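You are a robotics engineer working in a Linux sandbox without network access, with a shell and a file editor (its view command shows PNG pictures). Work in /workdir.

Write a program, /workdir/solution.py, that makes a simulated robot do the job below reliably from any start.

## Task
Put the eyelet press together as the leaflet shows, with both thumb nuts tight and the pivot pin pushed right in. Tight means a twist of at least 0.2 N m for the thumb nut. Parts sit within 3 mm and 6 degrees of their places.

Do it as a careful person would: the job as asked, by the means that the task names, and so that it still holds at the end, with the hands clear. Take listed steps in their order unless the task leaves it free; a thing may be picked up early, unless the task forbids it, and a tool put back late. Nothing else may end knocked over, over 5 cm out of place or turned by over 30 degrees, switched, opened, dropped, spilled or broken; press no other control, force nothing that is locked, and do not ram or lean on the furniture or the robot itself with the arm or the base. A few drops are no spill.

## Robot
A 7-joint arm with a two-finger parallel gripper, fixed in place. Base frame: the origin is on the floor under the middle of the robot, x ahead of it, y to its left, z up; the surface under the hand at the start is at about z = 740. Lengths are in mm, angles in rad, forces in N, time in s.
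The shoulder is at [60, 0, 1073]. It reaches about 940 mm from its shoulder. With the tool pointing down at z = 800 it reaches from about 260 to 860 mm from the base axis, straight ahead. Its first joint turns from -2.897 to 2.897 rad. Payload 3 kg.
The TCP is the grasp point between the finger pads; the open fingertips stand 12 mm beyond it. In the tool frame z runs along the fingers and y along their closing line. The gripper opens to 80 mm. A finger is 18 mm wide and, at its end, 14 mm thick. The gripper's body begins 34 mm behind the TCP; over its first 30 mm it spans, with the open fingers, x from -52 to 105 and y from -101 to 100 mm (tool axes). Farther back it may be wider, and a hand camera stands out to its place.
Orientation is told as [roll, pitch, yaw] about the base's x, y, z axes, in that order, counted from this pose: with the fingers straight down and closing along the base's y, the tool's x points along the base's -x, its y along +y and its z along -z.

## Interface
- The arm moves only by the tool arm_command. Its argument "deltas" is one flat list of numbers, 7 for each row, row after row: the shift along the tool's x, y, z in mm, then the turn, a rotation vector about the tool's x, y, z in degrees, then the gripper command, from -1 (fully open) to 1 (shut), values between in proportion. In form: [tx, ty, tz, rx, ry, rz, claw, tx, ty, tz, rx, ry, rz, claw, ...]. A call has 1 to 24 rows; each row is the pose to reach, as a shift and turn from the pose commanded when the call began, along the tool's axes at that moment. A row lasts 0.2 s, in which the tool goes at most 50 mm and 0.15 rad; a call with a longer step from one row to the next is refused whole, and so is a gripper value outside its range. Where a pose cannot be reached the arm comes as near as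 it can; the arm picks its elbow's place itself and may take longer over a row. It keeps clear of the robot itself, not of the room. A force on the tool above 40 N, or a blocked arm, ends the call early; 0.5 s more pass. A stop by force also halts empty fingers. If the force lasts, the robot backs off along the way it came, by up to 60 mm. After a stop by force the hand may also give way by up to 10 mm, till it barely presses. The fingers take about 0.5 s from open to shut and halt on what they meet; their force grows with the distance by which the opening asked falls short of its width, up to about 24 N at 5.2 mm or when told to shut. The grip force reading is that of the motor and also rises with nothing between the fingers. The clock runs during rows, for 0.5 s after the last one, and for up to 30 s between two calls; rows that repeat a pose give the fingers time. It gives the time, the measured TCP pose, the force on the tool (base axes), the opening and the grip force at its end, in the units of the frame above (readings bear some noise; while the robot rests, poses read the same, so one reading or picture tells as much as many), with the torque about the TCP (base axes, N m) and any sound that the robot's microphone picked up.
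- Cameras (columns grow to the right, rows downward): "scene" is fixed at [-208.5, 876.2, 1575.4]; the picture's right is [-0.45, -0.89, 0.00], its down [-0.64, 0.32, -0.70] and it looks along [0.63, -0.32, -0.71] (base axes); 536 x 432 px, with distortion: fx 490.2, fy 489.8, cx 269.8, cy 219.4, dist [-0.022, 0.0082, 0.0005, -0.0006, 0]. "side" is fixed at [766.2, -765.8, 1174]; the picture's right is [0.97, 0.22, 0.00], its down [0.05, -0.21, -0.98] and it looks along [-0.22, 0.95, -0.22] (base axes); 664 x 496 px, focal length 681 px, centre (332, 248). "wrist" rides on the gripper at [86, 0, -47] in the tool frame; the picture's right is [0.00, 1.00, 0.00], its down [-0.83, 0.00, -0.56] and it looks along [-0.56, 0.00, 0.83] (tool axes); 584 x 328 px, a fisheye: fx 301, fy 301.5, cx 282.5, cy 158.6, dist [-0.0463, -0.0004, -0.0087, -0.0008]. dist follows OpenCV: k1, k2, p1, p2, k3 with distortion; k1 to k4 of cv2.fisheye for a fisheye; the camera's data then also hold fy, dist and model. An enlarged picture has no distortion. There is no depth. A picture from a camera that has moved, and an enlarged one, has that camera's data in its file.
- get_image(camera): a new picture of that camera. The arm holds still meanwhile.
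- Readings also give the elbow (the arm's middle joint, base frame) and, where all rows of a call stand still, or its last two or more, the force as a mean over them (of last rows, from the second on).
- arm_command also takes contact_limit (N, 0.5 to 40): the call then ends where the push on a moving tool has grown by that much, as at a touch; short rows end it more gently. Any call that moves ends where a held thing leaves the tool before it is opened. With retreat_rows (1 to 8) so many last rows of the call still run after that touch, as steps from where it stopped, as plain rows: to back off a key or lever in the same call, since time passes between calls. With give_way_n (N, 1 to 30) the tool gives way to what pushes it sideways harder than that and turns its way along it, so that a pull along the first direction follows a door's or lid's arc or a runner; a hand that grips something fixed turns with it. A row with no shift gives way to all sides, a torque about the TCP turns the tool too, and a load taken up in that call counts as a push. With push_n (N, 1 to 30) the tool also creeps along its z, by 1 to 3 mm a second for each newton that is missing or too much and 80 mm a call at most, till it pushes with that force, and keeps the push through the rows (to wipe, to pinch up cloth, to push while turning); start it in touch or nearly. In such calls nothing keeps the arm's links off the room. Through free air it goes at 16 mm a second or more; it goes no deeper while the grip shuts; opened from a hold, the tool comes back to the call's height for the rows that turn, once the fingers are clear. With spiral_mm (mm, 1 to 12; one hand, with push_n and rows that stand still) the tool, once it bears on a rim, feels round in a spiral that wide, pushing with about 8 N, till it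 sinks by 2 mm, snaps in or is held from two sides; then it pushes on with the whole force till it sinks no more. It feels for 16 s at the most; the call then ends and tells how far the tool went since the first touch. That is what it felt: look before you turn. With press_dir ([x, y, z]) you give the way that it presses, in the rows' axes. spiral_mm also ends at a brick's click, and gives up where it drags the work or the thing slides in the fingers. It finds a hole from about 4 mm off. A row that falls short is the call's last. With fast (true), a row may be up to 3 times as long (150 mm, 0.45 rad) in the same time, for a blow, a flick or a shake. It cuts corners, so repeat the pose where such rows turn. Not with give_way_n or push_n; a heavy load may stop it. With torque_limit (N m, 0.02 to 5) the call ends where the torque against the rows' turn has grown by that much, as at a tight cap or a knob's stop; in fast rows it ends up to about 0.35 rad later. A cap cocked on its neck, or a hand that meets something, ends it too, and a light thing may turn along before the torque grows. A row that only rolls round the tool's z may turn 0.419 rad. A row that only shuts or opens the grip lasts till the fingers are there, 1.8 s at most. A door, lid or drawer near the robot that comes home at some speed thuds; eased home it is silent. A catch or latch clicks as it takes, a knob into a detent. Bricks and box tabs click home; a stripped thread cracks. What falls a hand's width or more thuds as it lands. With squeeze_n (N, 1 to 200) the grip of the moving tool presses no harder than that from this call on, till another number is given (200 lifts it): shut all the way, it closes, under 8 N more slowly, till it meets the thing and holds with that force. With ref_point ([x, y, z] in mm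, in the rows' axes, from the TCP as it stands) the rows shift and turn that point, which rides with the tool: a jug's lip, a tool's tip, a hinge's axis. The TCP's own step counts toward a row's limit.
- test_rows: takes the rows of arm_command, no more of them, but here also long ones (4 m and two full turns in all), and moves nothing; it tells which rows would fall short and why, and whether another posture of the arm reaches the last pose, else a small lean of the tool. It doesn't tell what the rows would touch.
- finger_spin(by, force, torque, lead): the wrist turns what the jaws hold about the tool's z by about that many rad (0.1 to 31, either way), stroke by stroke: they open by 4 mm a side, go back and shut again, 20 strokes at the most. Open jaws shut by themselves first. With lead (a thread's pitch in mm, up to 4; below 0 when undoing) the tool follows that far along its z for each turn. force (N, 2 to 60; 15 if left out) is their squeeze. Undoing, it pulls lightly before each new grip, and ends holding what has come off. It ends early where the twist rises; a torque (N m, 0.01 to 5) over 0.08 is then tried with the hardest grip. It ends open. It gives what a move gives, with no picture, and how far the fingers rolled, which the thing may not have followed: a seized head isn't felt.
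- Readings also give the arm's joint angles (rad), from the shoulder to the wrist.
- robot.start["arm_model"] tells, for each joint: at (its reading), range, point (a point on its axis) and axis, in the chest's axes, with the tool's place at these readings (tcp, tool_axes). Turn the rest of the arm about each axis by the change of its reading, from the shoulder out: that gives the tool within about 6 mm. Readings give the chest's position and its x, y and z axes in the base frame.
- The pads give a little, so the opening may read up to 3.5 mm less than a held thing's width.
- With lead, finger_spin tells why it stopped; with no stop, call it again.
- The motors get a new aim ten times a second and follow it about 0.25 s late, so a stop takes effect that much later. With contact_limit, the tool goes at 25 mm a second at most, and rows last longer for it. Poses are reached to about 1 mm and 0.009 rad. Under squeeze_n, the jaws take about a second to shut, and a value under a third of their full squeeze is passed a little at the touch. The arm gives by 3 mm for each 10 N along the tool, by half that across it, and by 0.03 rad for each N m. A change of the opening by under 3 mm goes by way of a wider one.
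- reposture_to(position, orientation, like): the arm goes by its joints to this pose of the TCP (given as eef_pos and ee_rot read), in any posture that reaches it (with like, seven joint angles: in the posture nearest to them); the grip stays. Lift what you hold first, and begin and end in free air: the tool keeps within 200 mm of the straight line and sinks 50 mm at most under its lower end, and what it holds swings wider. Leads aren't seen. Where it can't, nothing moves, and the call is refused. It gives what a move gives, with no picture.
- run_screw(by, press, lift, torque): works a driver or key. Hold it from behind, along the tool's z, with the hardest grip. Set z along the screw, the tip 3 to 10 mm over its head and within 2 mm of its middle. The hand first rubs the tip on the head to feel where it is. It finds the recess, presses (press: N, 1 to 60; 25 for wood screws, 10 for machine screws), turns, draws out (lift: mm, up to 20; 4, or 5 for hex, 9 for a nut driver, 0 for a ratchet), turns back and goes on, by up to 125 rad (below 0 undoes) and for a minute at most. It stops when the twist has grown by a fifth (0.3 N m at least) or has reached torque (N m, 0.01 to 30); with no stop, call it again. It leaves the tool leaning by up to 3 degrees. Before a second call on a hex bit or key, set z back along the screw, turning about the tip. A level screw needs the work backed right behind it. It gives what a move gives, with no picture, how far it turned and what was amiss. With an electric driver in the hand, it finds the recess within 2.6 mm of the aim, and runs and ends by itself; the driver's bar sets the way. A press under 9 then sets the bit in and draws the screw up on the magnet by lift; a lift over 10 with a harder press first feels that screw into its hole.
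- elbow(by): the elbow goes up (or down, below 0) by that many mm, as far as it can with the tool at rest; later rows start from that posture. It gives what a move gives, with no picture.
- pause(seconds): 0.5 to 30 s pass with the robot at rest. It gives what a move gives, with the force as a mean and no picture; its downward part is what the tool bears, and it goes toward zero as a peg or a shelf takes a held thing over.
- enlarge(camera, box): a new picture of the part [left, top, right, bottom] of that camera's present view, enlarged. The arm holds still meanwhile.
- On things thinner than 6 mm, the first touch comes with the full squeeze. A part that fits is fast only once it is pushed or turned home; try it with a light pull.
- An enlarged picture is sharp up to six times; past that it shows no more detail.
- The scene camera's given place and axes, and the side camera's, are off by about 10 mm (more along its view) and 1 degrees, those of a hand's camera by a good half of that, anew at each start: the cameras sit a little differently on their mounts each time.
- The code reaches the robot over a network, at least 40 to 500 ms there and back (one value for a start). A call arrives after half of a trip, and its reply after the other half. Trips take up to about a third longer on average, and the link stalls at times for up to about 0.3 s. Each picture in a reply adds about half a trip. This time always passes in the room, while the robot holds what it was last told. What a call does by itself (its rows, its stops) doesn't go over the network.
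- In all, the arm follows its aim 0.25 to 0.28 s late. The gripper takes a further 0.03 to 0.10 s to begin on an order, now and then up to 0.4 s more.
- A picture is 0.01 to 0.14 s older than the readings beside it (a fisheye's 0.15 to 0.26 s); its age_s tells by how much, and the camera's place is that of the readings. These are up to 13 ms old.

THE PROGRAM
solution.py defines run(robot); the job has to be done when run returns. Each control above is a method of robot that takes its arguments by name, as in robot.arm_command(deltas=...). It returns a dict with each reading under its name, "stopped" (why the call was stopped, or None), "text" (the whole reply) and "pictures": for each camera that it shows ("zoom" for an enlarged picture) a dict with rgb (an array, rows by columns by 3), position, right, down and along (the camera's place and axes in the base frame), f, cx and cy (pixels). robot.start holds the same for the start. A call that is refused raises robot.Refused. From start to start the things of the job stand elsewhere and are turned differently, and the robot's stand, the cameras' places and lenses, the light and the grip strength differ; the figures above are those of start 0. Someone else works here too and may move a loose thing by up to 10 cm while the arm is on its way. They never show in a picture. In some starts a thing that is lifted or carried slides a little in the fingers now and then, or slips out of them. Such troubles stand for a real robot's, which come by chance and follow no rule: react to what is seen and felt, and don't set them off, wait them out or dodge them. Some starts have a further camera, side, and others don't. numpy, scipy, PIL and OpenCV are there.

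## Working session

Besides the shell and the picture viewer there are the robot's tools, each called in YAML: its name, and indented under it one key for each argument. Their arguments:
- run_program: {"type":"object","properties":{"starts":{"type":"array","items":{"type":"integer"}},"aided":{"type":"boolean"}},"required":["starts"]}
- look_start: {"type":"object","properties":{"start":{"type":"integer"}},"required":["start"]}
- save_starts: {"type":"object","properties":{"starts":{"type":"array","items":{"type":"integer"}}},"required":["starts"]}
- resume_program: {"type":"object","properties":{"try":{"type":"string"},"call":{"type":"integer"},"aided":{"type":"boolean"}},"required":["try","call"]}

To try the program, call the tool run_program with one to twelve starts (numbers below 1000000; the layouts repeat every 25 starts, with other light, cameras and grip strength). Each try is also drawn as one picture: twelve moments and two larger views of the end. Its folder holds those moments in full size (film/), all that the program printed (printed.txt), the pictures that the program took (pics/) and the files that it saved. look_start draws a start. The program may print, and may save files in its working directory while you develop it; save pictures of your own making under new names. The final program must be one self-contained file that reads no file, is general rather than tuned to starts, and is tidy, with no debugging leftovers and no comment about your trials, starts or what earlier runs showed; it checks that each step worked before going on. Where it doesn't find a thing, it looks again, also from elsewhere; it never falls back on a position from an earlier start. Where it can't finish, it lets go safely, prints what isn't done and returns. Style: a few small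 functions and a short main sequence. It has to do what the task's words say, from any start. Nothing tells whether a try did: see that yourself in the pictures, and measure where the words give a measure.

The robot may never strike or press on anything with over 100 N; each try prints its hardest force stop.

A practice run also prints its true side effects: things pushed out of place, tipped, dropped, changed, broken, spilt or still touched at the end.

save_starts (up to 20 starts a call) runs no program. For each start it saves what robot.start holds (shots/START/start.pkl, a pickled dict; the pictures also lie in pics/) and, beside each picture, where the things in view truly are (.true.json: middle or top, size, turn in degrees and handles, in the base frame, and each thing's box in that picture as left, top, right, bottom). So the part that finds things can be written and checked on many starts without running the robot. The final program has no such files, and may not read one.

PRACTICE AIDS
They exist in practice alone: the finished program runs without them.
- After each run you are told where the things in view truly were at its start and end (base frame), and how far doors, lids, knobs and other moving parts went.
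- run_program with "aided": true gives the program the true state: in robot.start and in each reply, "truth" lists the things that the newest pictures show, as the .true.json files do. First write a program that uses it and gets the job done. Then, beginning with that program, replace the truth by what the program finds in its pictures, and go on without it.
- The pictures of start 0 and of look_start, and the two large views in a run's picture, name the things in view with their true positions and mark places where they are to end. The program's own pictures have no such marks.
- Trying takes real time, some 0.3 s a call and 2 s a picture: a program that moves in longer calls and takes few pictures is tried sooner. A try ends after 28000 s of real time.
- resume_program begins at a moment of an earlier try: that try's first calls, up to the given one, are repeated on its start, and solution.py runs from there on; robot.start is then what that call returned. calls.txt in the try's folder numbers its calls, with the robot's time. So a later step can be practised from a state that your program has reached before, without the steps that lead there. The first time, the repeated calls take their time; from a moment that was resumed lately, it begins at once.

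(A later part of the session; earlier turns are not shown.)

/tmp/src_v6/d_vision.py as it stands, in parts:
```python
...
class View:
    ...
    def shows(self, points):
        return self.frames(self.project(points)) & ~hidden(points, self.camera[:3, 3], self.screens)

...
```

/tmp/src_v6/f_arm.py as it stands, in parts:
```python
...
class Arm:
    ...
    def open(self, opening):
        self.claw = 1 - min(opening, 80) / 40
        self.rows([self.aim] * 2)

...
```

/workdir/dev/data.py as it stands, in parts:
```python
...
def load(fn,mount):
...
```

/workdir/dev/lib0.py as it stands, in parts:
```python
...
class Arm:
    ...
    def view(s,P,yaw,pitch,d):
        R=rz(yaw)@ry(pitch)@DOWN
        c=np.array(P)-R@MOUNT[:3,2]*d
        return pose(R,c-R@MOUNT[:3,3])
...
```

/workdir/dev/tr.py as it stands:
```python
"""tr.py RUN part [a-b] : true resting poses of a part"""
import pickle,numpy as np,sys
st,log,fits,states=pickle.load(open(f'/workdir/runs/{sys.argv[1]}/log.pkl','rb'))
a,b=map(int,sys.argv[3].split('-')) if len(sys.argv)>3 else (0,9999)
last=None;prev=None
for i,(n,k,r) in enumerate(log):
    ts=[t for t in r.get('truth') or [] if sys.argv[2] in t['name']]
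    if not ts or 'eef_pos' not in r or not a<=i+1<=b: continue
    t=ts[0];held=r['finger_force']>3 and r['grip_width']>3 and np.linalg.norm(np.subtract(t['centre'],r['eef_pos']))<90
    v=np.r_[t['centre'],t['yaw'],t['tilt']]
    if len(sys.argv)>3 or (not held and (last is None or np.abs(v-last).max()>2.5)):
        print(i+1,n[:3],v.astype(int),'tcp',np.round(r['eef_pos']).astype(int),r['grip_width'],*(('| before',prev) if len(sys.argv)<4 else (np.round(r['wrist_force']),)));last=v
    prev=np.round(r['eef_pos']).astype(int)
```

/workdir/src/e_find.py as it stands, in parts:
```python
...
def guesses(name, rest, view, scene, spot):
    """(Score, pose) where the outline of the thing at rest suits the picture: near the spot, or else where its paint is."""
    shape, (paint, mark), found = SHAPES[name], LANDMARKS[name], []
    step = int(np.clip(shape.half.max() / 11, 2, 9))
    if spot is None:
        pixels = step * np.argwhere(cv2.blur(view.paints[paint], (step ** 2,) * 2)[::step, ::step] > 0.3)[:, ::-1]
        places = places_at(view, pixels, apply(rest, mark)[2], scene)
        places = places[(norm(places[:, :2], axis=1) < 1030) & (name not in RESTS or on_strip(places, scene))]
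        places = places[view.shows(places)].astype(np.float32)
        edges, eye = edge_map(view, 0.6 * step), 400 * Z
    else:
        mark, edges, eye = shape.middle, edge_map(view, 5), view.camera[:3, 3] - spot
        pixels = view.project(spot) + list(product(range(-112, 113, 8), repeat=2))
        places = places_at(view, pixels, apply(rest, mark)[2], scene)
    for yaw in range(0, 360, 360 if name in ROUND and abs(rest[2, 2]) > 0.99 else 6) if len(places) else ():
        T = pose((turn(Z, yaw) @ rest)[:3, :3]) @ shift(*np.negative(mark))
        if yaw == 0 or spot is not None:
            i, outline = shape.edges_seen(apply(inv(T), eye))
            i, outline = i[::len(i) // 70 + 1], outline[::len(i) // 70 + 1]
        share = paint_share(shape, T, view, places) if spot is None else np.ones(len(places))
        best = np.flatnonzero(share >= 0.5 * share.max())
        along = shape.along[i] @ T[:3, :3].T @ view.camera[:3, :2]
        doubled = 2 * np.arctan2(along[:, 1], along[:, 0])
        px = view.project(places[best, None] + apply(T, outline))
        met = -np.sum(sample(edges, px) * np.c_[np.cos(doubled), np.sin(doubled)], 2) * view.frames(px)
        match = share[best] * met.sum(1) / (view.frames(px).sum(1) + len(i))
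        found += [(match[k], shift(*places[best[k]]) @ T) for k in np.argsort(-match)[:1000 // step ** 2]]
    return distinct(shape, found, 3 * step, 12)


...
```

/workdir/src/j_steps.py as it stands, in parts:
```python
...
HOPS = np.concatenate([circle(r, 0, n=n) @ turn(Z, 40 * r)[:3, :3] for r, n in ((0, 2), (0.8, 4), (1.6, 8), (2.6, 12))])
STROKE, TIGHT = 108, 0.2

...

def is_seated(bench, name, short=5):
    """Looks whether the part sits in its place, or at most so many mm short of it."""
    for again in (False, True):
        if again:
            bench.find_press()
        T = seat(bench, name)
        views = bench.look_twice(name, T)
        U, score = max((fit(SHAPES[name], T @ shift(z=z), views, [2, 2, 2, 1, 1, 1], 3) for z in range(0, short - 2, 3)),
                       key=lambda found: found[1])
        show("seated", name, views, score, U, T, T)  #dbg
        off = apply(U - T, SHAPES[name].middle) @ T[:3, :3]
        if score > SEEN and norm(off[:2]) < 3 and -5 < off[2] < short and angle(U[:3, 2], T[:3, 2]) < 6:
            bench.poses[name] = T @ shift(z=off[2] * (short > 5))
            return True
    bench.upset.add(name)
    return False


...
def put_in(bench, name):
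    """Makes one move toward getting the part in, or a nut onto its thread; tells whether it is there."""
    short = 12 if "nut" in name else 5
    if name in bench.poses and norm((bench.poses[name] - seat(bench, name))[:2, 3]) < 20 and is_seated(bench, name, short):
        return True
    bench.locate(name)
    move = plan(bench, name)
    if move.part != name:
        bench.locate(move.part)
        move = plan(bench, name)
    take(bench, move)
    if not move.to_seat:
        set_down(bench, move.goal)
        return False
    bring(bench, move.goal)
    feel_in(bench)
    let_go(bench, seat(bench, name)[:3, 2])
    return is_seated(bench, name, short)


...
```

```bash
cd /workdir && cat src/i_route.py src/c_models.py
```

```text
# ---------------------------------------------------------------- planning the next move

Seat = namedtuple("Seat", "on pose length slack")
Move = namedtuple("Move", "part start grasp width slant gap goal to_seat")

# In the leaflet's order: what each part goes on, its pose there, how far it slides in along its own z,
# and how far short of that pose the hand may end.
SEATS = {
    "die": Seat("base", shift(BOSS, 0, 21.4), 12.4, 5),
    "gauge": Seat("base", shift(32.5, 0, 18), STUD_TOP - 18, 4),
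    "column": Seat("base", shift(59, 0, 24), STUD_TOP - 24, 6),
    "head": Seat("base", shift(9, 0, 79), STUD_TOP - 79, 4),
    "nut 1": Seat("base", shift(STUDS[0], 0, 104.8), STUD_TOP - 104.8, 12),
    "nut 2": Seat("base", shift(STUDS[1], 0, 104.8), STUD_TOP - 104.8, 12),
    "spring": Seat("head", shift(-74.5, 0, 25.8), 4.2, 2),
    "ram": Seat("head", shift(-74.5, 0, 47.6), 65, 2.5),
    "lever": Seat("head", shift(PIVOT[0], 0, 47), 25, 2),
    "pin": Seat("head", shift(PIVOT[0], -13, PIVOT[1]) @ turn(X, 90), 30, 1.2),
}
REGRASP = 5.0
SLANTS = [(0, 0)] + [(side * roll, side * yaw) for roll, yaw in ((10, 0), (20, 0), (30, 0), (0, 20), (0, 35)) for side in (-1, 1)]


def seat(bench, name):
    return bench.poses[SEATS[name].on] @ SEATS[name].pose


def slanted(tools, roll, yaw):
    """The tool turned askew about the middle of its pads; the part lines up as the fingers shut."""
    tools = tools @ shift(z=3) @ turn(X, roll)
    tools[..., :3, :3] = turn(Z, yaw)[:3, :3] @ tools[..., :3, :3]
    return tools @ shift(z=-3)


def ways_to_take(bench, name, *without):
    """For each grasp, the cost of picking the part up and its pose; and the slant and finger gap that suit the place."""
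    G, widths, depths, cost = grasps(name)
    T, ways = bench.poses[name], []
    places, relief = T @ spins(name, 15 if abs(T[2, 2]) > 0.9 else 5), bench.relief(T, name, *without)
    for (roll, yaw), gap in [(slant, GAP) for slant in SLANTS] + [((0, 0), NARROW_GAP)]:
        if not (roll and name in ROUND):
            skew, tools = abs(roll + yaw), slanted(places @ G[:, None], roll, yaw)
            taking = holding_costs(bench, relief, tools, widths + skew / 2.5, 62, 32, gap)
            taking[(depths < widths / 2 * np.tan(np.radians(abs(roll))) + 2) | (widths + skew / 2.5 > 76)] = np.inf
            ways.append((cost + taking.min(1) + skew / 5 + (GAP - gap) / 2, places[taking.argmin(1)], (roll, yaw), gap + skew / 5))
        if ways[0][0].min() < 10:
            break
    return min(ways, key=lambda way: way[0].min())


def ways_to_seat(bench, name):
    """For each grasp, the cost of sliding the part into its seat, and its turn there."""
    G, widths, _, _ = grasps(name)
    relief, lean = bench.relief(seat(bench, name), name), 3 if "nut" in name else 92
    cost = sum(holding_costs(bench, relief, seat(bench, name) @ shift(z=back) @ spins(name) @ G[:, None], widths, lean, 90)
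               for back in (6 * (name == "column"), SEATS[name].length + 8)) / 2
    line_of_sight = unit(np.array([apply(g, bench.mount[:3, 3]) for g in G]) - SHAPES[name].middle)
    return cost.min(1) + 4 * ramp(line_of_sight[:, 2], 0.8, 0.95) * (name in ROUND), spins(name)[cost.argmin(1)]


@cache
def tipped(name, way_up, fingers):
    """A resting pose, tipped to bring fingers that point this way more upright, but only so far that it falls back."""
    rest = rests(name)[way_up]
    pointing = rest[:3, :3] @ fingers
    axis, wish = unit(np.cross(pointing, -Z)), int(np.clip(angle(pointing, -Z) - 33, 0, 45) / 5)
    poses = [grounded(name, turn(axis, 5 * k) @ rest) for k in range(wish + 3)]
    rising = np.cumprod(np.diff([apply(T, SHAPES[name].centroid)[2] for T in poses[1:]]) > 0).sum()
    return poses[max(rising - 1, 0)]


def ways_to_rest(bench, name, G, widths, ways_up, may_tip):
    """For each grasp, and each way to rest at a free spot: the cost of holding the part there, and its pose."""
    spots = np.array([spot @ turn(Z, heading(spot[:, 3]) + yaw) for spot in bench.free_spots() for yaw in range(0, 360, 45)])
    relief = Relief(bench.things(name), bench.table, spots[:, :3, 3].mean(0), 700)
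    costs, places = [], []
    for k in ways_up:
        rest = rests(name)[k]
        local = np.array([[(tipped(name, k, tuple((S @ g)[:3, 2].round(2))) if may_tip else rest) @ S
                           for S in spins(name, 180)] for g in G])
        cost = holding_costs(bench, relief, spots[:, None] @ (local @ G[:, None])[:, None], widths)
        cost += relief.crowding(np.array([apply(spot @ rest, SHAPES[name].points) for spot in spots]), PART_MARGINS)[:, None]
        costs.append(cost.min(2) + 1.5 * k ** 2)
        places.append(spots @ local[np.arange(len(G))[:, None], cost.argmin(2)])
    return np.concatenate(costs, 1), np.concatenate(places, 1)


def plan(bench, name):
    """The next move: the part into its seat, or to where it can be held better, or a neighbour out of its way."""
    ways = {name: ways_to_take(bench, name)}
    gain = {other: ways_to_take(bench, name, other)[0].min() + 7 for other, T in bench.poses.items()
            if ways[name][0].min() > 13 and other in SEATS and other not in bench.built + [name]
            and norm(T[:3, 3] - bench.poses[name][:3, 3]) < 200}
    part = min({name: ways[name][0].min(), **gain}.items(), key=lambda item: item[1])[0]
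    G, widths, _, cost = grasps(part)
    taking, starts, slant, gap = ways.get(part) or ways_to_take(bench, part)
    seating, goals = ways_to_seat(bench, name) if part == name else (np.full(len(G), np.inf), None)
    giving, to_seat = seating + 3 * REGRASP * any(slant), True
    if (taking + giving).min() > 9 + REGRASP:
        fallen = angle(rests(part)[0][2, :3], levelled(part, bench.poses[part])[2, :3]) > 40
        putting, places = retaking, _ = ways_to_rest(bench, part, G, widths, [0], False)
        if fallen or (taking + putting.min(1)).min() == np.inf:
            (putting, places), (retaking, _) = (ways_to_rest(bench, part, G, widths, range(len(RESTS[part])), may_tip)
                                                for may_tip in (True, False))
        rest_of_way = seating
        for _ in range(3):
            via = putting + REGRASP + ((cost + rest_of_way)[:, None] + retaking).min(0) if part == name else putting
            rest_of_way = np.minimum(seating, via.min(1))
        if (taking + via.min(1)).min() < (taking + giving).min():
            giving, goals, to_seat = via.min(1), places[np.arange(len(G)), via.argmin(1)], False
    k = np.argmin(taking + giving)
    note("plan", part, "seat" if to_seat else "table", "cost", cost[k], taking[k] - cost[k], giving[k], "slant", slant, gap, widths[k], "at", G[k][:3, 3], "z", G[k][:3, 2], "x", G[k][:3, 0])  #dbg
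    if taking[k] + giving[k] == np.inf:
        raise Trouble("there is no way to hold it")
    return Move(part, starts[k], G[k], widths[k], slant, gap, goals[k], to_seat)

# ---------------------------------------------------------------- the parts, the trays and the hand

STUDS, BOSS, PIVOT = (31.5, 86.5), -65.5, (-39.2, 60.5)
FLOOR, PLATE, STUD_TOP, PITCH = 4.0, 17.0, 123.2, 1.25
MOUNT = pose(np.c_[Y, unit(np.array([-0.827, 0, -0.5622])), unit(np.array([-0.5622, 0, 0.827]))], (85.8, 0, -46.5))


def base_shape():
    studs = [s for x in STUDS for s in lathe([(3.9, PLATE), (3.9, STUD_TOP - 1), (3, STUD_TOP)], "steel", shift(x))]
    return Shape(slab(-107.5, 107.5, 42.5, 1, PLATE, "green", 14, 6, 1.0) + studs
                 + lathe([(17, PLATE), (15.1, 33.8)], "green", shift(BOSS)), [rim(4.2, shift(BOSS, 0, 33.8))], 2.5)


def head_shape():
    cheek = [(-56.5, 51.2), (-16.5, 51.2), (-16.5, 62.2), (-27.5, 72), (-49.5, 72), (-56.5, 64)]
    solids = (slab(-94.5, 94.5, 17, 0, 25.8, "green", 6.2) + slab(-56.5, -16.5, 13, 25.8, 51.2, "green")
              + plate(cheek, 5.3, 13, "green") + plate(cheek, -13, -5.3, "green")
              + lathe([(8.7, 25.8), (8.2, 30)], "steel", shift(-74.5)))
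    bores = [rim(3.15, shift(PIVOT[0], 13 * s, PIVOT[1]) @ turn(X, -90 * s)) for s in (-1, 1)]
    return Shape(solids, bores + [rim(4.4, shift(x, 0, 25.8)) for x in (22.5, 77.5)] + [rim(7, shift(-74.5, 0, 30))])


def lever_shape():
    handle = [(8.9, 42.6), (10.45, 46.5), (10.45, 93.8), (10.1, 96.7), (7.2, 98.8), (0.1, 100.5)]
    solids = (slab(-13.1, 18.7, 5, 0, 29.2, "steel") + lathe(handle, "red", HANDLE, 0)
              + plate([(-13.1, 14.5), (-13.1, 29.1), (-43.3, 20.1), (-43.3, 14.5)], -5, 5, "steel")
              + plate([(-4.9, 29.2), (10.4, 29.2), (18.5, 80), (7.9, 80)], -5, 5, "steel"))
    return Shape(solids, [rim(3.6, shift(-0.2, 5 * s, 13.9) @ turn(X, -90 * s)) for s in (-1, 1)])


def tray_shape(half, fittings, holes=()):
    walls = [s for side in (0, 180) for s in moved(
        moved(slab(6 - half, half - 6, 1.7, 0, 12, "cream"), shift(0, 118.3))
        + slab(half - 3.4, half, 114, 0, 12, "cream"), turn(Z, side))]
    blocks = [s for x, y, a, b, top in fittings for s in moved(slab(-a, a, b, FLOOR, top, "cream"), shift(x, y))]
    return Shape(slab(2 - half, half - 2, 118, 0, FLOOR, "cream", 5) + walls + blocks,
                 [rim(r, shift(*at)) for r, *at in holes], 4)


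@cache
def hand_shape(opening, whole=True):
    """The fingers and, if whole, the gripper's body with its cameras and the wrist."""
    knuckle = oblong(-10.5, 10.5, 6, -26) + 20.5 * Y
    finger = (plate([(-9, -6), (9, -6), (9, 9), (6, 12), (-6, 12), (-9, 9)], 0, 14, "black")
              + [Solid([knuckle, end], "white") for end in (oblong(-9, 9, 3.5, -6) + 10.5 * Y, knuckle - 9 * Z)])
    solids = [s for side in (0, 180) for s in moved(finger, turn(Z, side) @ shift(0, opening / 2))]
    if whole:
        solids += (plate([(-19, -34), (19, -34), (30, -100), (-30, -100)], -102, 102, "white")
                   + slab(-52, -24, 21, -86, -43, "black") + moved(slab(-16, 16, 16, -28, 0, "black"), MOUNT)
                   + plate([(25, -92), (85, -58), (92, -70), (32, -104)], -8, 8, "black")
                   + slab(-48, 48, 48, -270, -100, "white", 28) + slab(-30, 30, 90, -150, -100, "white"))
    return Shape(solids, spacing=5)


def pad_marks(opening):
    """The crisp edges of both finger pads."""
    return Shape([], [stroke(*(np.add(ends, opening / 2 * Y) * (1, side, 1)), X) for ends in PAD_EDGES for side in (-1, 1)], 0.4)


def leaflet_shape():
    """The stand at the back of the table, with the lines between the pictures on its face."""
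    lean = turn(X, 60)
    lines = [((x, 8, 0), (x, 270, 0)) for x in np.linspace(-204, 204, 5)] + [((-204, y, 0), (204, y, 0)) for y in (8, 96)]
    return Shape(moved(plate([(0, 0), (184, 0), (151, 261.5)], -213.5, 213.5, "paper"), turn(Z, 90)),
                 [stroke(*apply(lean, ends), lean[:3, 2]) for ends in lines], 6)


PAD_EDGES = [((9, 9.35, -5), (9, 9.35, 7)), ((9, 14.25, -5), (9, 14.25, 7)), ((-7, 8.3, -6), (7, 8.3, -6)),
             ((7.5, 0, 10.4), (7.5, 13, 10.4)), ((-9, 1, -5.7), (-9, 8, -5.7)), ((9, 1, -5.9), (9, 8, -5.9))]
HANDLE = shift(4.3, 0, 30) @ turn(Y, 10.05)
NUT = Shape(lathe([(13.1, 5.1), (13.1, 16.3)], "brass", bevel=0.45) + lathe([(7.9, 0), (7.9, 5.1)], "brass"),
            [rim(4.45, shift(z=16.3))], 1)
SHAPES = {
    "base": base_shape(),
    "head": head_shape(),
    "column": Shape(slab(-44.5, 44.5, 17, 0, 55, "green", 5.1), [rim(4.45, shift(x, 0, 55)) for x in (-27.5, 27.5)]),
    "gauge": Shape(slab(-71.1, 71.1, 17, 0, 6, "black", 3) + slab(-71.1, -63.5, 14, 6, 34, "black"),
                   [rim(4.5, shift(x, 0, 6)) for x in (-1, 54)]),
    "lever": lever_shape(),
    "nut 1": NUT,
    "nut 2": NUT,
    "ram": Shape(lathe([(13, 0), (13, 10.9)], "black", bevel=0.4)
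                 + lathe([(3.9, -64.9), (6, -56.1), (6, 0)], "steel"), spacing=1.5),
    "pin": Shape(lathe([(7.95, 0), (7.95, 16.1)], "black", bevel=1.5)
                 + lathe([(1.8, -30), (3, -28.4), (3, 0)], "steel"), spacing=1),
    "die": Shape(lathe([(10, 12.4), (10, 25.1)], "steel", bevel=1) + lathe([(2.5, 0), (3.9, 1.5), (3.9, 12.4)], "steel")
                 + lathe([(2.8, 25.1), (2, 29.1)], "steel", bevel=0), [rim(7.5, shift(z=25.1))], 1),
    "spring": Shape(lathe([(11.6, 0), (11.6, 21.3)], "steel", bevel=1), [rim(9.5, shift(z=21.3))], 1),
    "narrow tray": tray_shape(110, [(-65, 75, 10.5, 10.5, 44), (-65, -75, 9, 9, 20), (-65, 0, 7, 7, 12),
                                    (43, 82.5, 20, 1.5, 12), (43, 67.5, 20, 1.5, 12), (36, -13, 9.5, 7, 6.5)],
                              [(6.5, -65, 75, 44), (4.5, -65, -75, 20)]),
    "wide tray": tray_shape(125, [(-50, -75, 3, 20, 12), (40, -75, 3, 20, 12)]),
    "leaflet": leaflet_shape(),
}
```

```bash
cd /workdir && ls runs/019_start48 | head -20; tail -32 runs/019_start48/out.txt | cut -c1-220; python dev/tr.py 019_start48 pin | tail -8; echo; tail -22 runs/019_start34/out.txt | cut -c1-220; python dev/tr.py 019_start34 pin | tail -5
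```

```text
calls.txt
film
film.png
log.pkl
out.txt
pics
printed.txt
s005_scene.jpg
solution.py
v000_identify_column.jpg
v001_identify_column.jpg
v002_identify_column.jpg
v003_identify_nut1.jpg
v004_identify_die.jpg
v006_locate_die.jpg
v007_last_die.jpg
v008_press_base.jpg
v009_hold_die.jpg
v010_hold_die.jpg
v011_seated_die.jpg
516 1145s   sink [ 0.08 -0.23  0.25] [-0.59 -0.31  2.9 ] 0.12
525 1160s [62] seated ram score 0.61 moved [-0.21 -0.22  1.  ] [-0.05 -0.07  0.11]
525 1160s ===== lever real 1824
529 1169s [63] locate lever score 0.41 moved [ 0.51 -0.49  0.06] [-0.01 -0.01  1.3 ]
529 1169s plan lever seat cost 2.13 0.0 0.0 slant (0, 0) at [ 19.14   0.   116.7 ] z [-0.  0. -1.] x [-1.  0.  0.]
531 1178s [64] last lever score 0.47 moved [-0.38 -1.15  0.  ] [ 0.   -0.    0.16]
535 1188s   down [ 0.11 -0.57  0.26]
537 1192s   lifted 20.9 20.2 43.1
540 1197s [65] press head score 0.5 moved [-0.14 -0.17  0.  ] [0.   0.   0.06]
541 1197s [66] hold lever score 0.45 moved [-0.48  0.38 -0.17] [-0.27 -0.09  0.25]
544 1206s [67] press head score 0.37 moved [-0.13 -0.13  0.  ] [ 0.   -0.    0.02]
545 1206s [68] hold lever score 0.47 moved [-0.15 -0.02 -0.46] [ 0.02  0.05 -0.01]
551 1216s   sink [ 0.24  0.13 14.77] [-0.8  -0.01 -1.4 ] 0.04
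552 1219s   sink [ 0.42  0.55 -0.33] [ 0.31 -0.6   4.5 ] 0.04
553 1221s   sink [ 0.52  0.45 -0.33] [ 1.21 -0.19  3.4 ] 0.04
560 1232s [69] seated lever score 0.54 moved [-0.43  0.52  1.32] [ 0.14 -0.22 -0.01]
560 1232s ===== pin real 1919
564 1241s [70] locate pin score 0.58 moved [ 0.49 -0.42 -0.74] [0.12 1.57 0.42]
564 1241s plan pin seat cost 4.25 0.39 5.2 slant (0, 0) at [10.83  0.   15.91] z [-0.98  0.   -0.17] x [-0.17  0.    0.98]
568 1256s [71] last pin score 0.54 moved [1.72 0.07 1.28] [-0.41  0.78 -0.16]
574 1268s   down [-0.32  0.02 -0.71]
576 1272s   lifted 16 14.4 42.9
580 1282s [72] press head score 0.39 moved [-0.22  2.81  0.01] [-0.    0.    0.13]
581 1282s [73] hold pin score 0.42 moved [-0.24 -0.04 -0.35] [ 0.01 -0.03  0.1 ]
584 1290s [74] press head score 0.35 moved [0.11 0.6  0.01] [-0.    0.   -0.12]
585 1290s [75] hold pin score 0.42 moved [ 0.01 -0.   -0.02] [ 0.   -0.01  0.  ]
591 1300s   sink [-0.38 -0.07 26.05] [-0.29 -0.1   1.  ] 0.08
592 1306s   sink [0.29 0.34 1.75] [ 0.81 -0.3   0.89] 0.05
593 1308s   sink [-0.21  0.46  1.75] [0.  0.3 0.3] 0.08
594 1308s [76] hold pin score 0.43 moved [-0.46 -0.01 -0.61] [ 0.01 -2.69  0.01]
602 1323s [77] seated pin score 0.52 moved [-0.36  0.47  3.04] [ 0.3   0.18 -0.01]
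603 1324s end real 2039
1 rep [ 665 -321  752  -90   90] tcp [ 578  -66 1121] 80.2 | before None
595 arm [594 -12 879 -91  92] tcp [572  -7 888] 28.7 | before [572  -6 889]

564 1355s [70] hold lever score 0.43 moved [-0.17  0.02 -0.22] [ 0.05 -0.1  -0.08]
567 1361s [71] press head score 0.28 moved [-0.07  0.06  0.  ] [-0.  -0.   0.3]
568 1361s [72] hold lever score 0.47 moved [-0.01  0.01 -0.07] [ 0.01 -0.07 -0.02]
573 1371s   sink [ 0.34 -0.23 15.18] [-0.51 -0.05 -0.8 ] 0.16
574 1375s   sink [-0.02  0.01 -0.52] [0.32 0.17 4.6 ] 0.16
575 1377s   sink [-0.02  0.01 -0.52] [ 1.26 -0.44  2.4 ] 0.16
582 1390s [73] seated lever score 0.54 moved [ 0.3  -0.32 -0.51] [0.03 0.04 0.81]
582 1390s ===== pin real 2068
586 1398s [74] locate pin score 0.54 moved [0.09 0.22 0.43] [ 0.4  -0.7   0.45]
586 1398s plan pin seat cost 4.25 0.22 5.94 slant (0, 0) at [10.83  0.   15.91] z [-0.98  0.   -0.17] x [-0.17  0.    0.98]
590 1412s [75] last pin score 0.49 moved [ 0.04 -0.24  0.23] [-0.26 -0.03 -0.15]
597 1427s   down [ 1.88 -0.65  0.83]
599 1432s   lifted 16 14.9 39.1
603 1445s [76] press head score 0.45 moved [-0.52 -0.07 -0.04] [ 0.01 -0.01  0.23]
604 1445s [77] hold pin score 0.44 moved [-0.13  0.06 -0.21] [-0.02 -0.01 -0.11]
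607 1456s [78] press head score 0.39 moved [0.44 0.49 0.  ] [ 0.   -0.   -0.42]
608 1456s [79] hold pin score 0.45 moved [ 0.03 -0.   -0.02] [ 0.   -0.01 -0.  ]
614 1467s   sink [-0.13 -0.13 20.13] [-1.11 -0.5   0.99] 0.14
615 1472s   sink [-0.37 -0.07  0.32] [-0.52 -1.3   3.16] 0.2
616 1474s   sink [-0.36 -0.07  0.22] [-1.01 -0.1   4.02] 0.2
624 1492s [80] seated pin score 0.56 moved [-0.08 -0.71  1.53] [ 0.24  0.39 -0.02]
625 1493s end real 2170
1 rep [ 665 -371  752  -90   90] tcp [ 458 -475 1100] 80.0 | before None
617 arm [ 691  -24  879 -174   92] tcp [694  -1 887] 27.8 | before [694  -1 887]
```

```bash
cd /workdir && cat src/f_arm.py dev/tr.py
```

```text
# ---------------------------------------------------------------- the arm

class Trouble(Exception):
    """A step did not work."""


class Arm:
    """Moves the tool and keeps track of the pose that was commanded."""

    def __init__(self, robot):
        self.robot, self.reading, self.claw, self.bias = robot, robot.start, -1.0, np.eye(4)
        self.aim, self.load = self.tool, 0.0
        model = robot.start["arm_model"]
        self.zero, self.limits = np.array(model["at"]), np.array(model["range"]).T
        self.axes, self.pivots = unit(np.array(model["axis"])), np.array(model["point"])
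        self.chest = pose(np.transpose(robot.start["chest axes"]), robot.start["chest position"])
        self.flange = pose(Rotation.from_matrix(np.transpose(model["tool_axes"])).as_matrix(), model["tcp"])
        self.shoulder = apply(self.chest, self.pivots[0])

    @property
    def tool(self):
        axes = Rotation.from_euler("xyz", self.reading["ee_rot"]).as_matrix()
        return pose(axes, self.reading["eef_pos"]) @ DOWN @ self.bias

    @property
    def joints(self):
        return np.array(self.reading["joint angles"])

    @property
    def opening(self):
        return self.reading["grip_width"]

    @property
    def force(self):
        return np.array(self.reading["wrist_force"])

    @property
    def is_empty(self):
        """Whether the fingers have shut further than their load would let them."""
        return self.claw == 1 and self.opening < self.load - 5

    def forward(self, q):
        """For rows of joint angles: the tool's poses, and each joint's axes and places."""
        R, p = np.tile(self.chest[:3, :3], (len(q), 1, 1)), np.tile(self.chest[:3, 3], (len(q), 1))
        axes, pivots = [], []
        for axis, pivot, a in zip(self.axes, self.pivots, (q - self.zero).T[:, :, None, None]):
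            axes.append(R @ axis)
            pivots.append(R @ pivot + p)
            K = np.cross(np.eye(3), axis)
            R = R @ (np.eye(3) + np.sin(a) * K + (1 - np.cos(a)) * (K @ K))
            p = pivots[-1] - R @ pivot
        T = np.tile(np.eye(4), (len(q), 1, 1))
        T[:, :3, :3], T[:, :3, 3] = R, p
        return T @ self.flange, np.array(axes), np.array(pivots)

    def forearm(self, q):
        """Points along the core of the wrist and the forearm, for rows of joint angles."""
        _, axes, pivots = self.forward(q)
        return np.stack([pivots[5] + share * (pivots[3] - pivots[5]) + side * (1 - share) * axes[5]
                         for share in (0, 0.2, 0.4, 0.6) for side in (-70, 0, 70)], 1)

    def postures(self, tools, like=None, margin=0.14):
        """Elbow-up joint angles for each tool pose, so far inside the joints' ranges; NaN where there are none."""
        tools, middle = np.array(tools), self.limits[:, 6].mean()
        q = np.zeros((len(tools), 7)) + ([0, 0.4, 0, 1.7, 0, 0.9, 0] if like is None else like)
        if like is None:
            q[:, 0] = np.arctan2(*(tools[:, :2, 3] - 200 * tools[:, :2, 2] - self.shoulder[:2]).T[::-1])
            q[:, 6] = q[:, 0] - np.arctan2(-tools[:, 1, 0] - tools[:, 0, 1], tools[:, 1, 1] - tools[:, 0, 0])
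        low, high = self.limits + [[margin], [-margin]]
        low[3] = 0.48 + margin
        for k in range(40):
            wish, q = q, np.clip(q, low, high)
            if like is None and k < 10:
                q[:, 6] = wish[:, 6] = (wish[:, 6] - middle + np.pi) % (2 * np.pi) - np.pi + middle
            T, axes, pivots = self.forward(q)
            J = np.concatenate([np.cross(axes, T[:, :3, 3] - pivots) / 300, axes], 2).transpose(1, 2, 0)
            J *= (q == wish)[:, None]
            twist = Rotation.from_matrix(tools[:, :3, :3] @ T[:, :3, :3].transpose(0, 2, 1)).as_rotvec()
            error = np.c_[(tools[:, :3, 3] - T[:, :3, 3]) / 300, twist]
            ease = np.zeros_like(q)
            ease[:, 2] = -0.4 * q[:, 2] * (k < 28)
            rest = error[..., None] - J @ ease[..., None]
            Jt = J.transpose(0, 2, 1)
            step = ease + (Jt @ np.linalg.solve(J @ Jt + 1e-3 * np.eye(6), rest))[..., 0]
            q = q + step / np.maximum(1, norm(step, axis=1, keepdims=True) / 0.5)
        q[(norm(error, axis=1) > 1e-3) | (np.abs(q[:, 2] * np.sin(q[:, 1])) > 0.45)] = np.nan
        return q

    def swing(self, T, q):
        """Goes by the joints; where the robot finds no way for that, it is led along the same path."""
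        orientation = Rotation.from_matrix((T @ DOWN)[:3, :3]).as_euler("xyz")
        try:
            reading = self.robot.reposture_to(position=T[:3, 3].tolist(), orientation=orientation.tolist(), like=q.tolist())
        except self.robot.Refused:
            path = np.linspace(self.joints, q, int(np.abs(q - self.joints) @ (25, 25, 25, 20, 10, 10, 10)) + 3)
            return self.rows([*self.forward(path)[0][1:-1], T])
        return self.arrived(T, reading)

    def arrived(self, T, reading):
        self.reading = reading
        short = reading["stopped"] or "out of reach" in reading["text"]
        self.aim = self.tool if short else T
        if self.is_empty:
            raise Trouble("it is not in the fingers")
        return not short

    def rows(self, poses, **options):
        """Runs through the poses; tells whether it got to the last."""
        for part in (poses[k:k + 24] for k in range(0, len(poses), 24)):
            steps = [inv(self.aim) @ T for T in part]
            deltas = [float(v) for D in steps for v in (*D[:3, 3], *np.degrees(rotvec(D)), self.claw)]
            if not self.arrived(part[-1], self.robot.arm_command(deltas=deltas, **options)):
                return False
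        return True

    def line(self, T, step=25.0, roll=6.0, wait=0, rest=0, **options):
        """Goes straight to T by so many mm and degrees a row, with still rows before and after."""
        D = inv(self.aim) @ T
        n = int(max(norm(D[:3, 3]) / step, np.degrees(norm(rotvec(D))) / roll)) + 1
        way = [between(self.aim, T, (k + 1) / n) for k in range(n)]
        return self.rows([self.aim] * wait + way + [T] * rest, **options)

    def creep(self, T):
        """Goes slowly to T, where nothing should be in the way."""
        if not self.line(T, 4, rest=1, contact_limit=5) and norm(self.tool[:3, 3] - T[:3, 3]) > 3:
            raise Trouble("something is in the way")

    def settle(self, T, tip=(0, 0, 0)):
        """Corrects the aim till a point that rides with the tool is where it would be at T."""
        for gain in (0.8, 0.6, 0.5, 0.4):
            miss, twist = apply(T, tip) - apply(self.tool, tip), rotvec(inv(self.tool) @ T)
            if norm(miss) < 0.55 and norm(twist) < 0.012:
                break
            about = shift(*tip) @ nudge([0, 0, 0, *twist * (norm(twist) > 0.008)]) @ inv(shift(*tip))
            self.rows([shift(*gain * miss) @ self.aim @ about] * 2)

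    def press(self, way, force, rows):
        """Pushes this way with so many newtons, and gives way to the sides meanwhile."""
        self.rows([self.aim] * rows, push_n=force, give_way_n=1.5, press_dir=(way @ self.aim[:3, :3]).tolist())
        self.aim = self.tool

    def open(self, opening):
        self.claw = 1 - min(opening, 80) / 40
        self.rows([self.aim] * 2)

    def shut(self, width):
        """Shuts the fingers on a thing of this width; from now on each move checks that it is still there."""
        self.claw, self.load = 1, width
        self.rows([self.aim] * 3, squeeze_n=200)
"""tr.py RUN part [a-b] : true resting poses of a part"""
import pickle,numpy as np,sys
st,log,fits,states=pickle.load(open(f'/workdir/runs/{sys.argv[1]}/log.pkl','rb'))
a,b=map(int,sys.argv[3].split('-')) if len(sys.argv)>3 else (0,9999)
last=None;prev=None
for i,(n,k,r) in enumerate(log):
    ts=[t for t in r.get('truth') or [] if sys.argv[2] in t['name']]
    if not ts or 'eef_pos' not in r or not a<=i+1<=b: continue
    t=ts[0];held=r['finger_force']>3 and r['grip_width']>3 and np.linalg.norm(np.subtract(t['centre'],r['eef_pos']))<90
    v=np.r_[t['centre'],t['yaw'],t['tilt']]
    if len(sys.argv)>3 or (not held and (last is None or np.abs(v-last).max()>2.5)):
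        print(i+1,n[:3],v.astype(int),'tcp',np.round(r['eef_pos']).astype(int),r['grip_width'],*(('| before',prev) if len(sys.argv)<4 else (np.round(r['wrist_force']),)));last=v
    prev=np.round(r['eef_pos']).astype(int)
```

```bash
cd /workdir && python - <<'E'
import pickle,numpy as np
st,log,fits,states=pickle.load(open('runs/019_start48/log.pkl','rb'))
for i in range(588,597):
    n,k,r=log[i]
    print(i+1,n,{a:(b if a!='deltas' else len(b)//7) for a,b in k.items()})
    print('   ',r.get('text','').replace('\n',' | ')[:700])
for n,k,r in log[::-1]:
    ts=r.get('truth') or []
    if any('pin' in t['name'] for t in ts):
        for t in ts:
            if any(s in t['name'] for s in('pin','head','lever','base')): print({a:b for a,b in t.items() if a!='box'})
        break
E
```

```text
589 arm_command {'deltas': 2}
    time_s: 1296.7 | eef_pos: [541.2, -5.4, 888.8] | ee_rot: [-0.529, -0.15, 0.076] | wrist_force: [0.5, -0.3, -0.3] | wrist_torque: [0.02, -0.01, 0.01] | grip_width: 14.4 | finger_force: 42.9 | joint angles: [0.002, 0.127, 0.086, 2.466, -0.993, 0.663, 0.887] | elbow: [181.0, 6.3, 1378.4] | joints allow a turn about the tool's z of: [1.222, -4.538] | chest position: [0.1, -0.1, 1072.9] | chest axes: [[1.0, 0.0, 0.0], [0.0, 1.0, 0.0], [0.0, 0.0, 1.0]]
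590 arm_command {'deltas': 2}
    time_s: 1297.8 | eef_pos: [541.1, -5.5, 887.7] | ee_rot: [-0.529, -0.15, 0.076] | wrist_force: [-0.2, -0.3, -0.9] | wrist_torque: [0.03, -0.02, -0.01] | grip_width: 14.4 | finger_force: 43.3 | joint angles: [0.002, 0.131, 0.084, 2.464, -0.995, 0.661, 0.89] | elbow: [181.3, 4.4, 1375.9] | joints allow a turn about the tool's z of: [1.222, -4.538] | chest position: [0.1, -0.1, 1072.9] | chest axes: [[1.0, 0.0, 0.0], [0.0, 1.0, 0.0], [0.0, 0.0, 1.0]]
591 arm_command {'deltas': 7, 'push_n': 4, 'give_way_n': 1.5, 'press_dir': [-0.9849082675214561, -0.001701883502603039, 0.173068796033313]}
    time_s: 1300.0 | eef_pos: [547.3, -5.7, 888.2] | ee_rot: [-0.529, -0.15, 0.076] | wrist_force: [-1.0, 0.3, -0.1] | mean force: [-0.43, -0.16, 0.15] | wrist_torque: [-0.02, -0.04, 0.0] | grip_width: 14.4 | finger_force: 42.5 | joint angles: [0.002, 0.143, 0.084, 2.447, -0.99, 0.665, 0.881] | elbow: [183.8, 6.5, 1376.0] | joints allow a turn about the tool's z of: [1.222, -4.538] | chest position: [0.1, -0.1, 1072.9] | chest axes: [[1.0, 0.0, 0.0], [0.0, 1.0, 0.0], [0.0, 0.0, 1.0]]
592 arm_command {'deltas': 24, 'push_n': 4, 'give_way_n': 1.5, 'press_dir': [-0.9846779429129813, -0.0019037770505220546, 0.1743723727360464]}
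    time_s: 1305.5 | eef_pos: [571.6, -6.7, 888.6] | ee_rot: [-0.529, -0.149, 0.076] | wrist_force: [-0.9, -0.8, -0.3] | mean force: [-0.15, -0.06, 0.05] | wrist_torque: [0.02, 0.02, -0.02] | grip_width: 14.4 | finger_force: 42.8 | joint angles: [0.0, 0.197, 0.082, 2.37, -0.972, 0.679, 0.852] | elbow: [205.2, 7.4, 1366.9] | joints allow a turn about the tool's z of: [1.222, -4.538] | chest position: [0.1, -0.1, 1072.9] | chest axes: [[1.0, 0.0, 0.0], [0.0, 1.0, 0.0], [0.0, 0.0, 1.0]]
593 arm_command {'deltas': 6, 'push_n': 4, 'give_way_n': 1.5, 'press_dir': [-0.9848270159871017, -0.0024008898306278324, 0.17352228764616448]}
    time_s: 1307.5 | eef_pos: [571.6, -6.2, 888.7] | ee_rot: [-0.529, -0.15, 0.076] | wrist_force: [-0.3, 0.0, 0.3] | mean force: [-3.31, 0.09, 0.21] | wrist_torque: [-0.01, 0.01, -0.02] | grip_width: 14.4 | finger_force: 42.7 | joint angles: [0.002, 0.197, 0.082, 2.368, -0.972, 0.679, 0.853] | elbow: [205.2, 7.4, 1366.9] | joints allow a turn about the tool's z of: [1.222, -4.538] | chest position: [0.1, -0.1, 1072.9] | chest axes: [[1.0, 0.0, 0.0], [0.0, 1.0, 0.0], [0.0, 0.0, 1.0]]
594 enlarge {'camera': 'wrist', 'box': [251, 226, 340, 315]}
    5.37 times; it has an f, cx and cy of its own
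595 arm_command {'deltas': 2}
    time_s: 1309.8 | eef_pos: [572.4, -6.9, 888.4] | ee_rot: [-0.529, -0.15, 0.076] | wrist_force: [0.6, 0.4, -0.6] | mean force: [-0.1, 0.06, 0.0] | wrist_torque: [0.02, 0.03, 0.0] | grip_width: 28.7 | finger_force: 0.0 | joint angles: [0.0, 0.199, 0.082, 2.368, -0.972, 0.679, 0.852] | elbow: [205.2, 7.4, 1366.9] | joints allow a turn about the tool's z of: [1.222, -4.538] | chest position: [0.1, -0.1, 1072.9] | chest axes: [[1.0, 0.0, 0.0], [0.0, 1.0, 0.0], [0.0, 0.0, 1.0]]
596 arm_command {'deltas': 8}
    time_s: 1312.1 | eef_pos: [542.2, -5.5, 888.4] | ee_rot: [-0.529, -0.15, 0.078] | wrist_force: [-0.6, 0.6, -0.3] | wrist_torque: [-0.03, 0.01, 0.03] | grip_width: 28.7 | finger_force: 0.1 | joint angles: [0.003, 0.133, 0.082, 2.463, -0.995, 0.661, 0.888] | elbow: [181.9, 5.0, 1373.5] | joints allow a turn about the tool's z of: [1.222, -4.538] | chest position: [0.1, -0.1, 1072.9] | chest axes: [[1.0, 0.0, 0.0], [0.0, 1.0, 0.0], [0.0, 0.0, 1.0]]
597 arm_command {'deltas': 4}
    time_s: 1314.0 | eef_pos: [542.2, -6.1, 959.0] | ee_rot: [-0.529, -0.149, 0.076] | wrist_force: [0.8, 0.0, 0.4] | wrist_torque: [0.01, -0.03, 0.01] | grip_width: 28.7 | finger_force: 0.0 | joint angles: [0.01, -0.038, 0.099, 2.471, -0.82, 0.761, 0.696] | elbow: [129.4, 12.1, 1392.8] | joints allow a turn about the tool's z of: [1.222, -4.189] | chest position: [0.1, -0.1, 1072.9] | chest axes: [[1.0, 0.0, 0.0], [0.0, 1.0, 0.0], [0.0, 0.0, 1.0]]
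{'name': 'press base', 'centre': [600.0, -42.0, 801.0], 'size': [215.0, 85.0, 123.0], 'yaw': -91.0, 'tilt': 0, 'foot_top_z': [740.0, 863.0]}
{'name': 'press head', 'centre': [600.0, -52.0, 855.0], 'size': [189.0, 34.0, 72.0], 'yaw': -91.0, 'tilt': 0, 'foot_top_z': [819.0, 891.0]}
{'name': 'press lever', 'centre': [601.0, -6.0, 929.0], 'size': [74.0, 21.0, 129.0], 'yaw': -91.0, 'tilt': 0, 'foot_top_z': [865.0, 994.0]}
{'name': 'pivot pin', 'centre': [594.0, -12.0, 879.0], 'size': [16.0, 16.0, 46.0], 'yaw': -91.0, 'tilt': 92, 'foot_top_z': [868.0, 889.0]}
```

```bash
cd /workdir && cp -r src /tmp/src_v7 && python - <<'E'
import re
def sub(f,a,b):
    s=open(f).read(); assert s.count(a)==1,(f,a,s.count(a)); open(f,'w').write(s.replace(a,b))
sub('src/e_find.py',"""        places = places[view.shows(places)].astype(np.float32)
""","""        places = places[view.shows(places)].astype(np.float32)
        places = places[::len(places) // 30000 + 1]
""")
sub('src/j_steps.py',"STROKE, TIGHT = 108, 0.2","STROKE, TIGHT, PLAY = 108, 0.2, 3")
sub('src/j_steps.py',"def is_seated(bench, name, short=5):","def is_seated(bench, name, short=PLAY):")
sub('src/j_steps.py',"norm(off[:2]) < 3 and -5","norm(off[:2]) < PLAY and -5")
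sub('src/j_steps.py',"(short > 5))","(short > PLAY))")
sub('src/j_steps.py','short = 12 if "nut" in name else 5','short = 12 if "nut" in name else PLAY')
E
cat src/d_vision.py | sed -n 1,80p; cat dev/harness.py | head -70; python build.py dev
```

```text
# ---------------------------------------------------------------- pictures, and fitting shapes to their edges

class View:
    """An enlarged picture of the hand camera and the tool pose that it was taken from."""

    def __init__(self, picture, tool, mount, wood, wide):
        self.rgb, self.tool, self.mount, self.wood = picture["rgb"], tool, mount, wood
        self.f, self.centre = picture["f"], np.array([picture["cx"], picture["cy"]]) - 0.5
        self.size = np.array(self.rgb.shape[1::-1])
        rgb = self.rgb.astype(np.float32) + 20
        around = cv2.blur(cv2.blur(rgb.mean(2), (29, 29)), (29, 29))[..., None] + 12
        r, g, b = cv2.GaussianBlur((rgb / around) ** 1.5 / 1.5, (0, 0), 0.8).transpose(2, 0, 1)
        self.tone = np.dstack([(r + g + b) / 3, 2.5 * (r - g), 2.0 * (g - b)])
        self.wide, self.hand, self.screens = wide, {}, []

    @property
    def camera(self):
        return self.tool @ self.mount

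    @property
    def hues(self):
        """How light, how red and how yellow each pixel is."""
        r, g, b = np.log(cv2.GaussianBlur(self.rgb.astype(np.float32), (0, 0), 1.2) + 6).transpose(2, 0, 1)
        return np.array([(r + g + b) / 3, r - g, g - b])

    @cached_property
    def paints(self):
        """For each paint, how much each pixel looks like it (0 to 1), judged against the table's wood."""
        light, red, yellow = self.hues - self.wood[:, None, None]
        green = ramp(red - yellow, -0.12, -0.28) * ramp(red, -0.08, -0.18)
        pale = ramp(red + yellow, -0.04, -0.18) * (1 - green)
        grain = cv2.GaussianBlur(np.abs(light - cv2.GaussianBlur(light, (0, 0), 3)), (0, 0), 2)
        return {"green": green, "red": ramp(red, 0.25, 0.55), "brass": ramp(yellow - red, 0.1, 0.3) * ramp(yellow, 0, 0.2),
                "black": ramp(light, 0, -0.6) * ramp(red + yellow, 0.1, -0.15) * (1 - green),
                "cream": pale * ramp(light, -0.6, -0.2), "steel": pale * ramp(grain, 0.01, 0.09),
                "paper": ramp(red + yellow, -0.1, -0.3) * ramp(cv2.blur(grain * (red + yellow < -0.2), (41, 41)), 0.01, 0.05)}

    def project(self, points):
        x, y, z = self.camera[:3, :3].T @ np.reshape(points, (-1, 3)).T + inv(self.camera)[:3, 3:]
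        scale = self.f / np.maximum(z, 1)
        return np.c_[x * scale + self.centre[0], y * scale + self.centre[1]].reshape(*np.shape(points)[:-1], 2)

    def on_level(self, pixels, z):
        """Where the rays through these pixels meet the height z."""
        flat = (np.asarray(pixels, float) - self.centre) / self.f
        ray = np.concatenate([flat, np.ones_like(flat[..., :1])], -1) @ self.camera[:3, :3].T
        return self.camera[:3, 3] + ray * (z - self.camera[2, 3]) / np.minimum(ray[..., 2:], -1e-3)

    def frames(self, px):
        u, v = px[..., 0], px[..., 1]
        return (u > 3) & (v > 3) & (u < self.size[0] - 4) & (v < self.size[1] - 4)

    def shows(self, points):
        return self.frames(self.project(points)) & ~hidden(points, self.camera[:3, 3], self.screens)

    def edges(self, shape, T):
        """The shape's edge points in sight: indices, places in the shape, pixels and directions across."""
        i, local = shape.edges_seen(apply(inv(T), self.camera[:3, 3]))
        seen = self.shows(apply(T, local))
        i, local = i[seen], local[seen]
        px = self.project(apply(T, local))
        along = unit(self.project(apply(T, local + 0.1 * shape.along[i])) - px)
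        return i, local, px, along[:, ::-1] * (1, -1)


def hidden(points, eye, things):
    return np.any([np.zeros(len(points))] + [shape.hides(apply(inv(T), points), apply(inv(T), eye))
                                             for shape, T in things], 0)


def best(found):
    """The best of some (score, pose)."""
    return max(found, key=lambda f: f[0], default=(0, None))


def ramp(value, none, full):
    return np.clip((value - none) / (full - none), 0, 1)



import pickle,time,traceback,types
np.set_printoptions(precision=2,suppress=True,linewidth=200)
LOG=types.SimpleNamespace(f=None,spy=None,n=0,t0=time.time(),fits=[],states={})
class Spy:
    def __init__(s,robot): s.r=robot;s.start=robot.start;s.Refused=robot.Refused;s.log=[];s.time=0;s.truth={}
    def __getattr__(s,n):
        def f(**k):
            try: r=getattr(s.r,n)(**k)
            except s.Refused as e: note('     > REFUSED',n,e,k if n=='reposture_to' else '');s.log.append((n,k,{}));raise
            s.log.append((n,k,{a:b for a,b in r.items() if a!='pictures'}));s.time=r.get('time_s',s.time)
            for t in r.get('truth') or []: s.truth[t['name']]=t
            odd=[l for l in r['text'].split('\n') if l.split(':')[0] not in r or l.startswith('sound')]
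            if odd and n not in('enlarge','finger_spin'): note('     >',n,' '.join(odd).replace('the force on the tool changed by as much as was asked','force').split('; the commanded')[0][:230])
            return r
        return f
def note(*a):
    print(f'{len(LOG.spy.log)} {LOG.spy.time:.0f}s',*[round(float(x),2) if isinstance(x,float) else x for x in a],file=LOG.f,flush=True)
def dots(im,v,shape,T,col):
    for p in v.edges(shape,T)[2]: cv2.circle(im,tuple((p*16).astype(int)),12,col,-1,cv2.LINE_AA,4)
def pack(v): return dict(jpg=cv2.imencode('.png',v.rgb)[1],f=v.f,cx=v.centre[0]+.5,cy=v.centre[1]+.5,tool=v.tool,mount=v.mount,opening=v.opening,wide=v.wide,hand={k:t[1] for k,t in v.hand.items()})
def show(tag,name,views,score,T,was=None,frame=np.eye(4)):
    m=SHAPES[name].middle
    note(f'[{LOG.n}]',tag,name,'score',float(score),*(('at',apply(T,m)) if was is None else ('moved',(apply(T,m)-apply(was,m))@frame[:3,:3],np.degrees(rotvec(T@inv(was)))@frame[:3,:3])))
    ims=[]
    for v in views:
        im=v.rgb[...,::-1].copy();dots(im,v,SHAPES[name],T,(255,0,255));ims.append(cv2.resize(im,(584,584)))
        if not hasattr(v,'packed'): v.packed=pack(v)
    cv2.imwrite(f'v{LOG.n:03}_{tag}_{name.replace(" ","")}.jpg',np.hstack(ims))
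    LOG.fits.append((LOG.n,tag,name,[v.packed for v in views],score,T,was,dict(LOG.bench.poses),LOG.bench.table));LOG.n+=1
def scene_shot(bench,views):
    ims=[]
    for v in views[:5]:
        im=v.rgb[...,::-1].copy();v.screens=[]
        for n,T in bench.poses.items(): dots(im,v,SHAPES[n],T,(255,0,255))
        ims.append(im)
    cv2.imwrite(f's{LOG.n:03}_scene.jpg',np.hstack(ims[1:4]));note(f'[{LOG.n}] survey',{n:apply(T,SHAPES[n].middle).round().astype(int).tolist() for n,T in bench.poses.items()})
    LOG.fits.append((LOG.n,'survey','',[pack(v) for v in views],0,None,None,dict(bench.poses),bench.table));LOG.n+=1
def checkpoint(bench,name):
    global STATE
    LOG.bench=bench
    if STATE:
        bench.__dict__.update(STATE['bench']);bench.arm.__dict__.update(STATE['arm']);STATE=None
        if norm(bench.arm.aim-bench.arm.tool)>3: bench.arm.aim=bench.arm.tool;bench.arm.claw=0.9
    if name in bench.built: return
    note('=====',name,f'real {time.time()-LOG.t0:.0f}')
    LOG.states[len(LOG.spy.log)]=pickle.dumps(dict(bench={k:v for k,v in bench.__dict__.items() if k not in('robot','arm','lens')},arm={k:v for k,v in bench.arm.__dict__.items() if k in('aim','claw','bias')}))
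    if name==STOP: raise KeyboardInterrupt
main=run
def run(robot):
    LOG.spy=spy=Spy(robot);LOG.f=open('out.txt','w')
    if START: spy.start={**START,**robot.start,'pictures':START['pictures']};START['pictures']['wrist']['rgb']=np.zeros((328,584,3),np.uint8)
    try: main(spy)
    except KeyboardInterrupt: pass
    except Exception: note(traceback.format_exc())
    finally:
        note(f'end real {time.time()-LOG.t0:.0f}')
        st={**spy.start,'pictures':{c:{k:v for k,v in p.items() if k!='rgb'} for c,p in spy.start['pictures'].items()}}
        pickle.dump((st,spy.log,LOG.fits,LOG.states),open('log.pkl','wb'))
1667 lines
```

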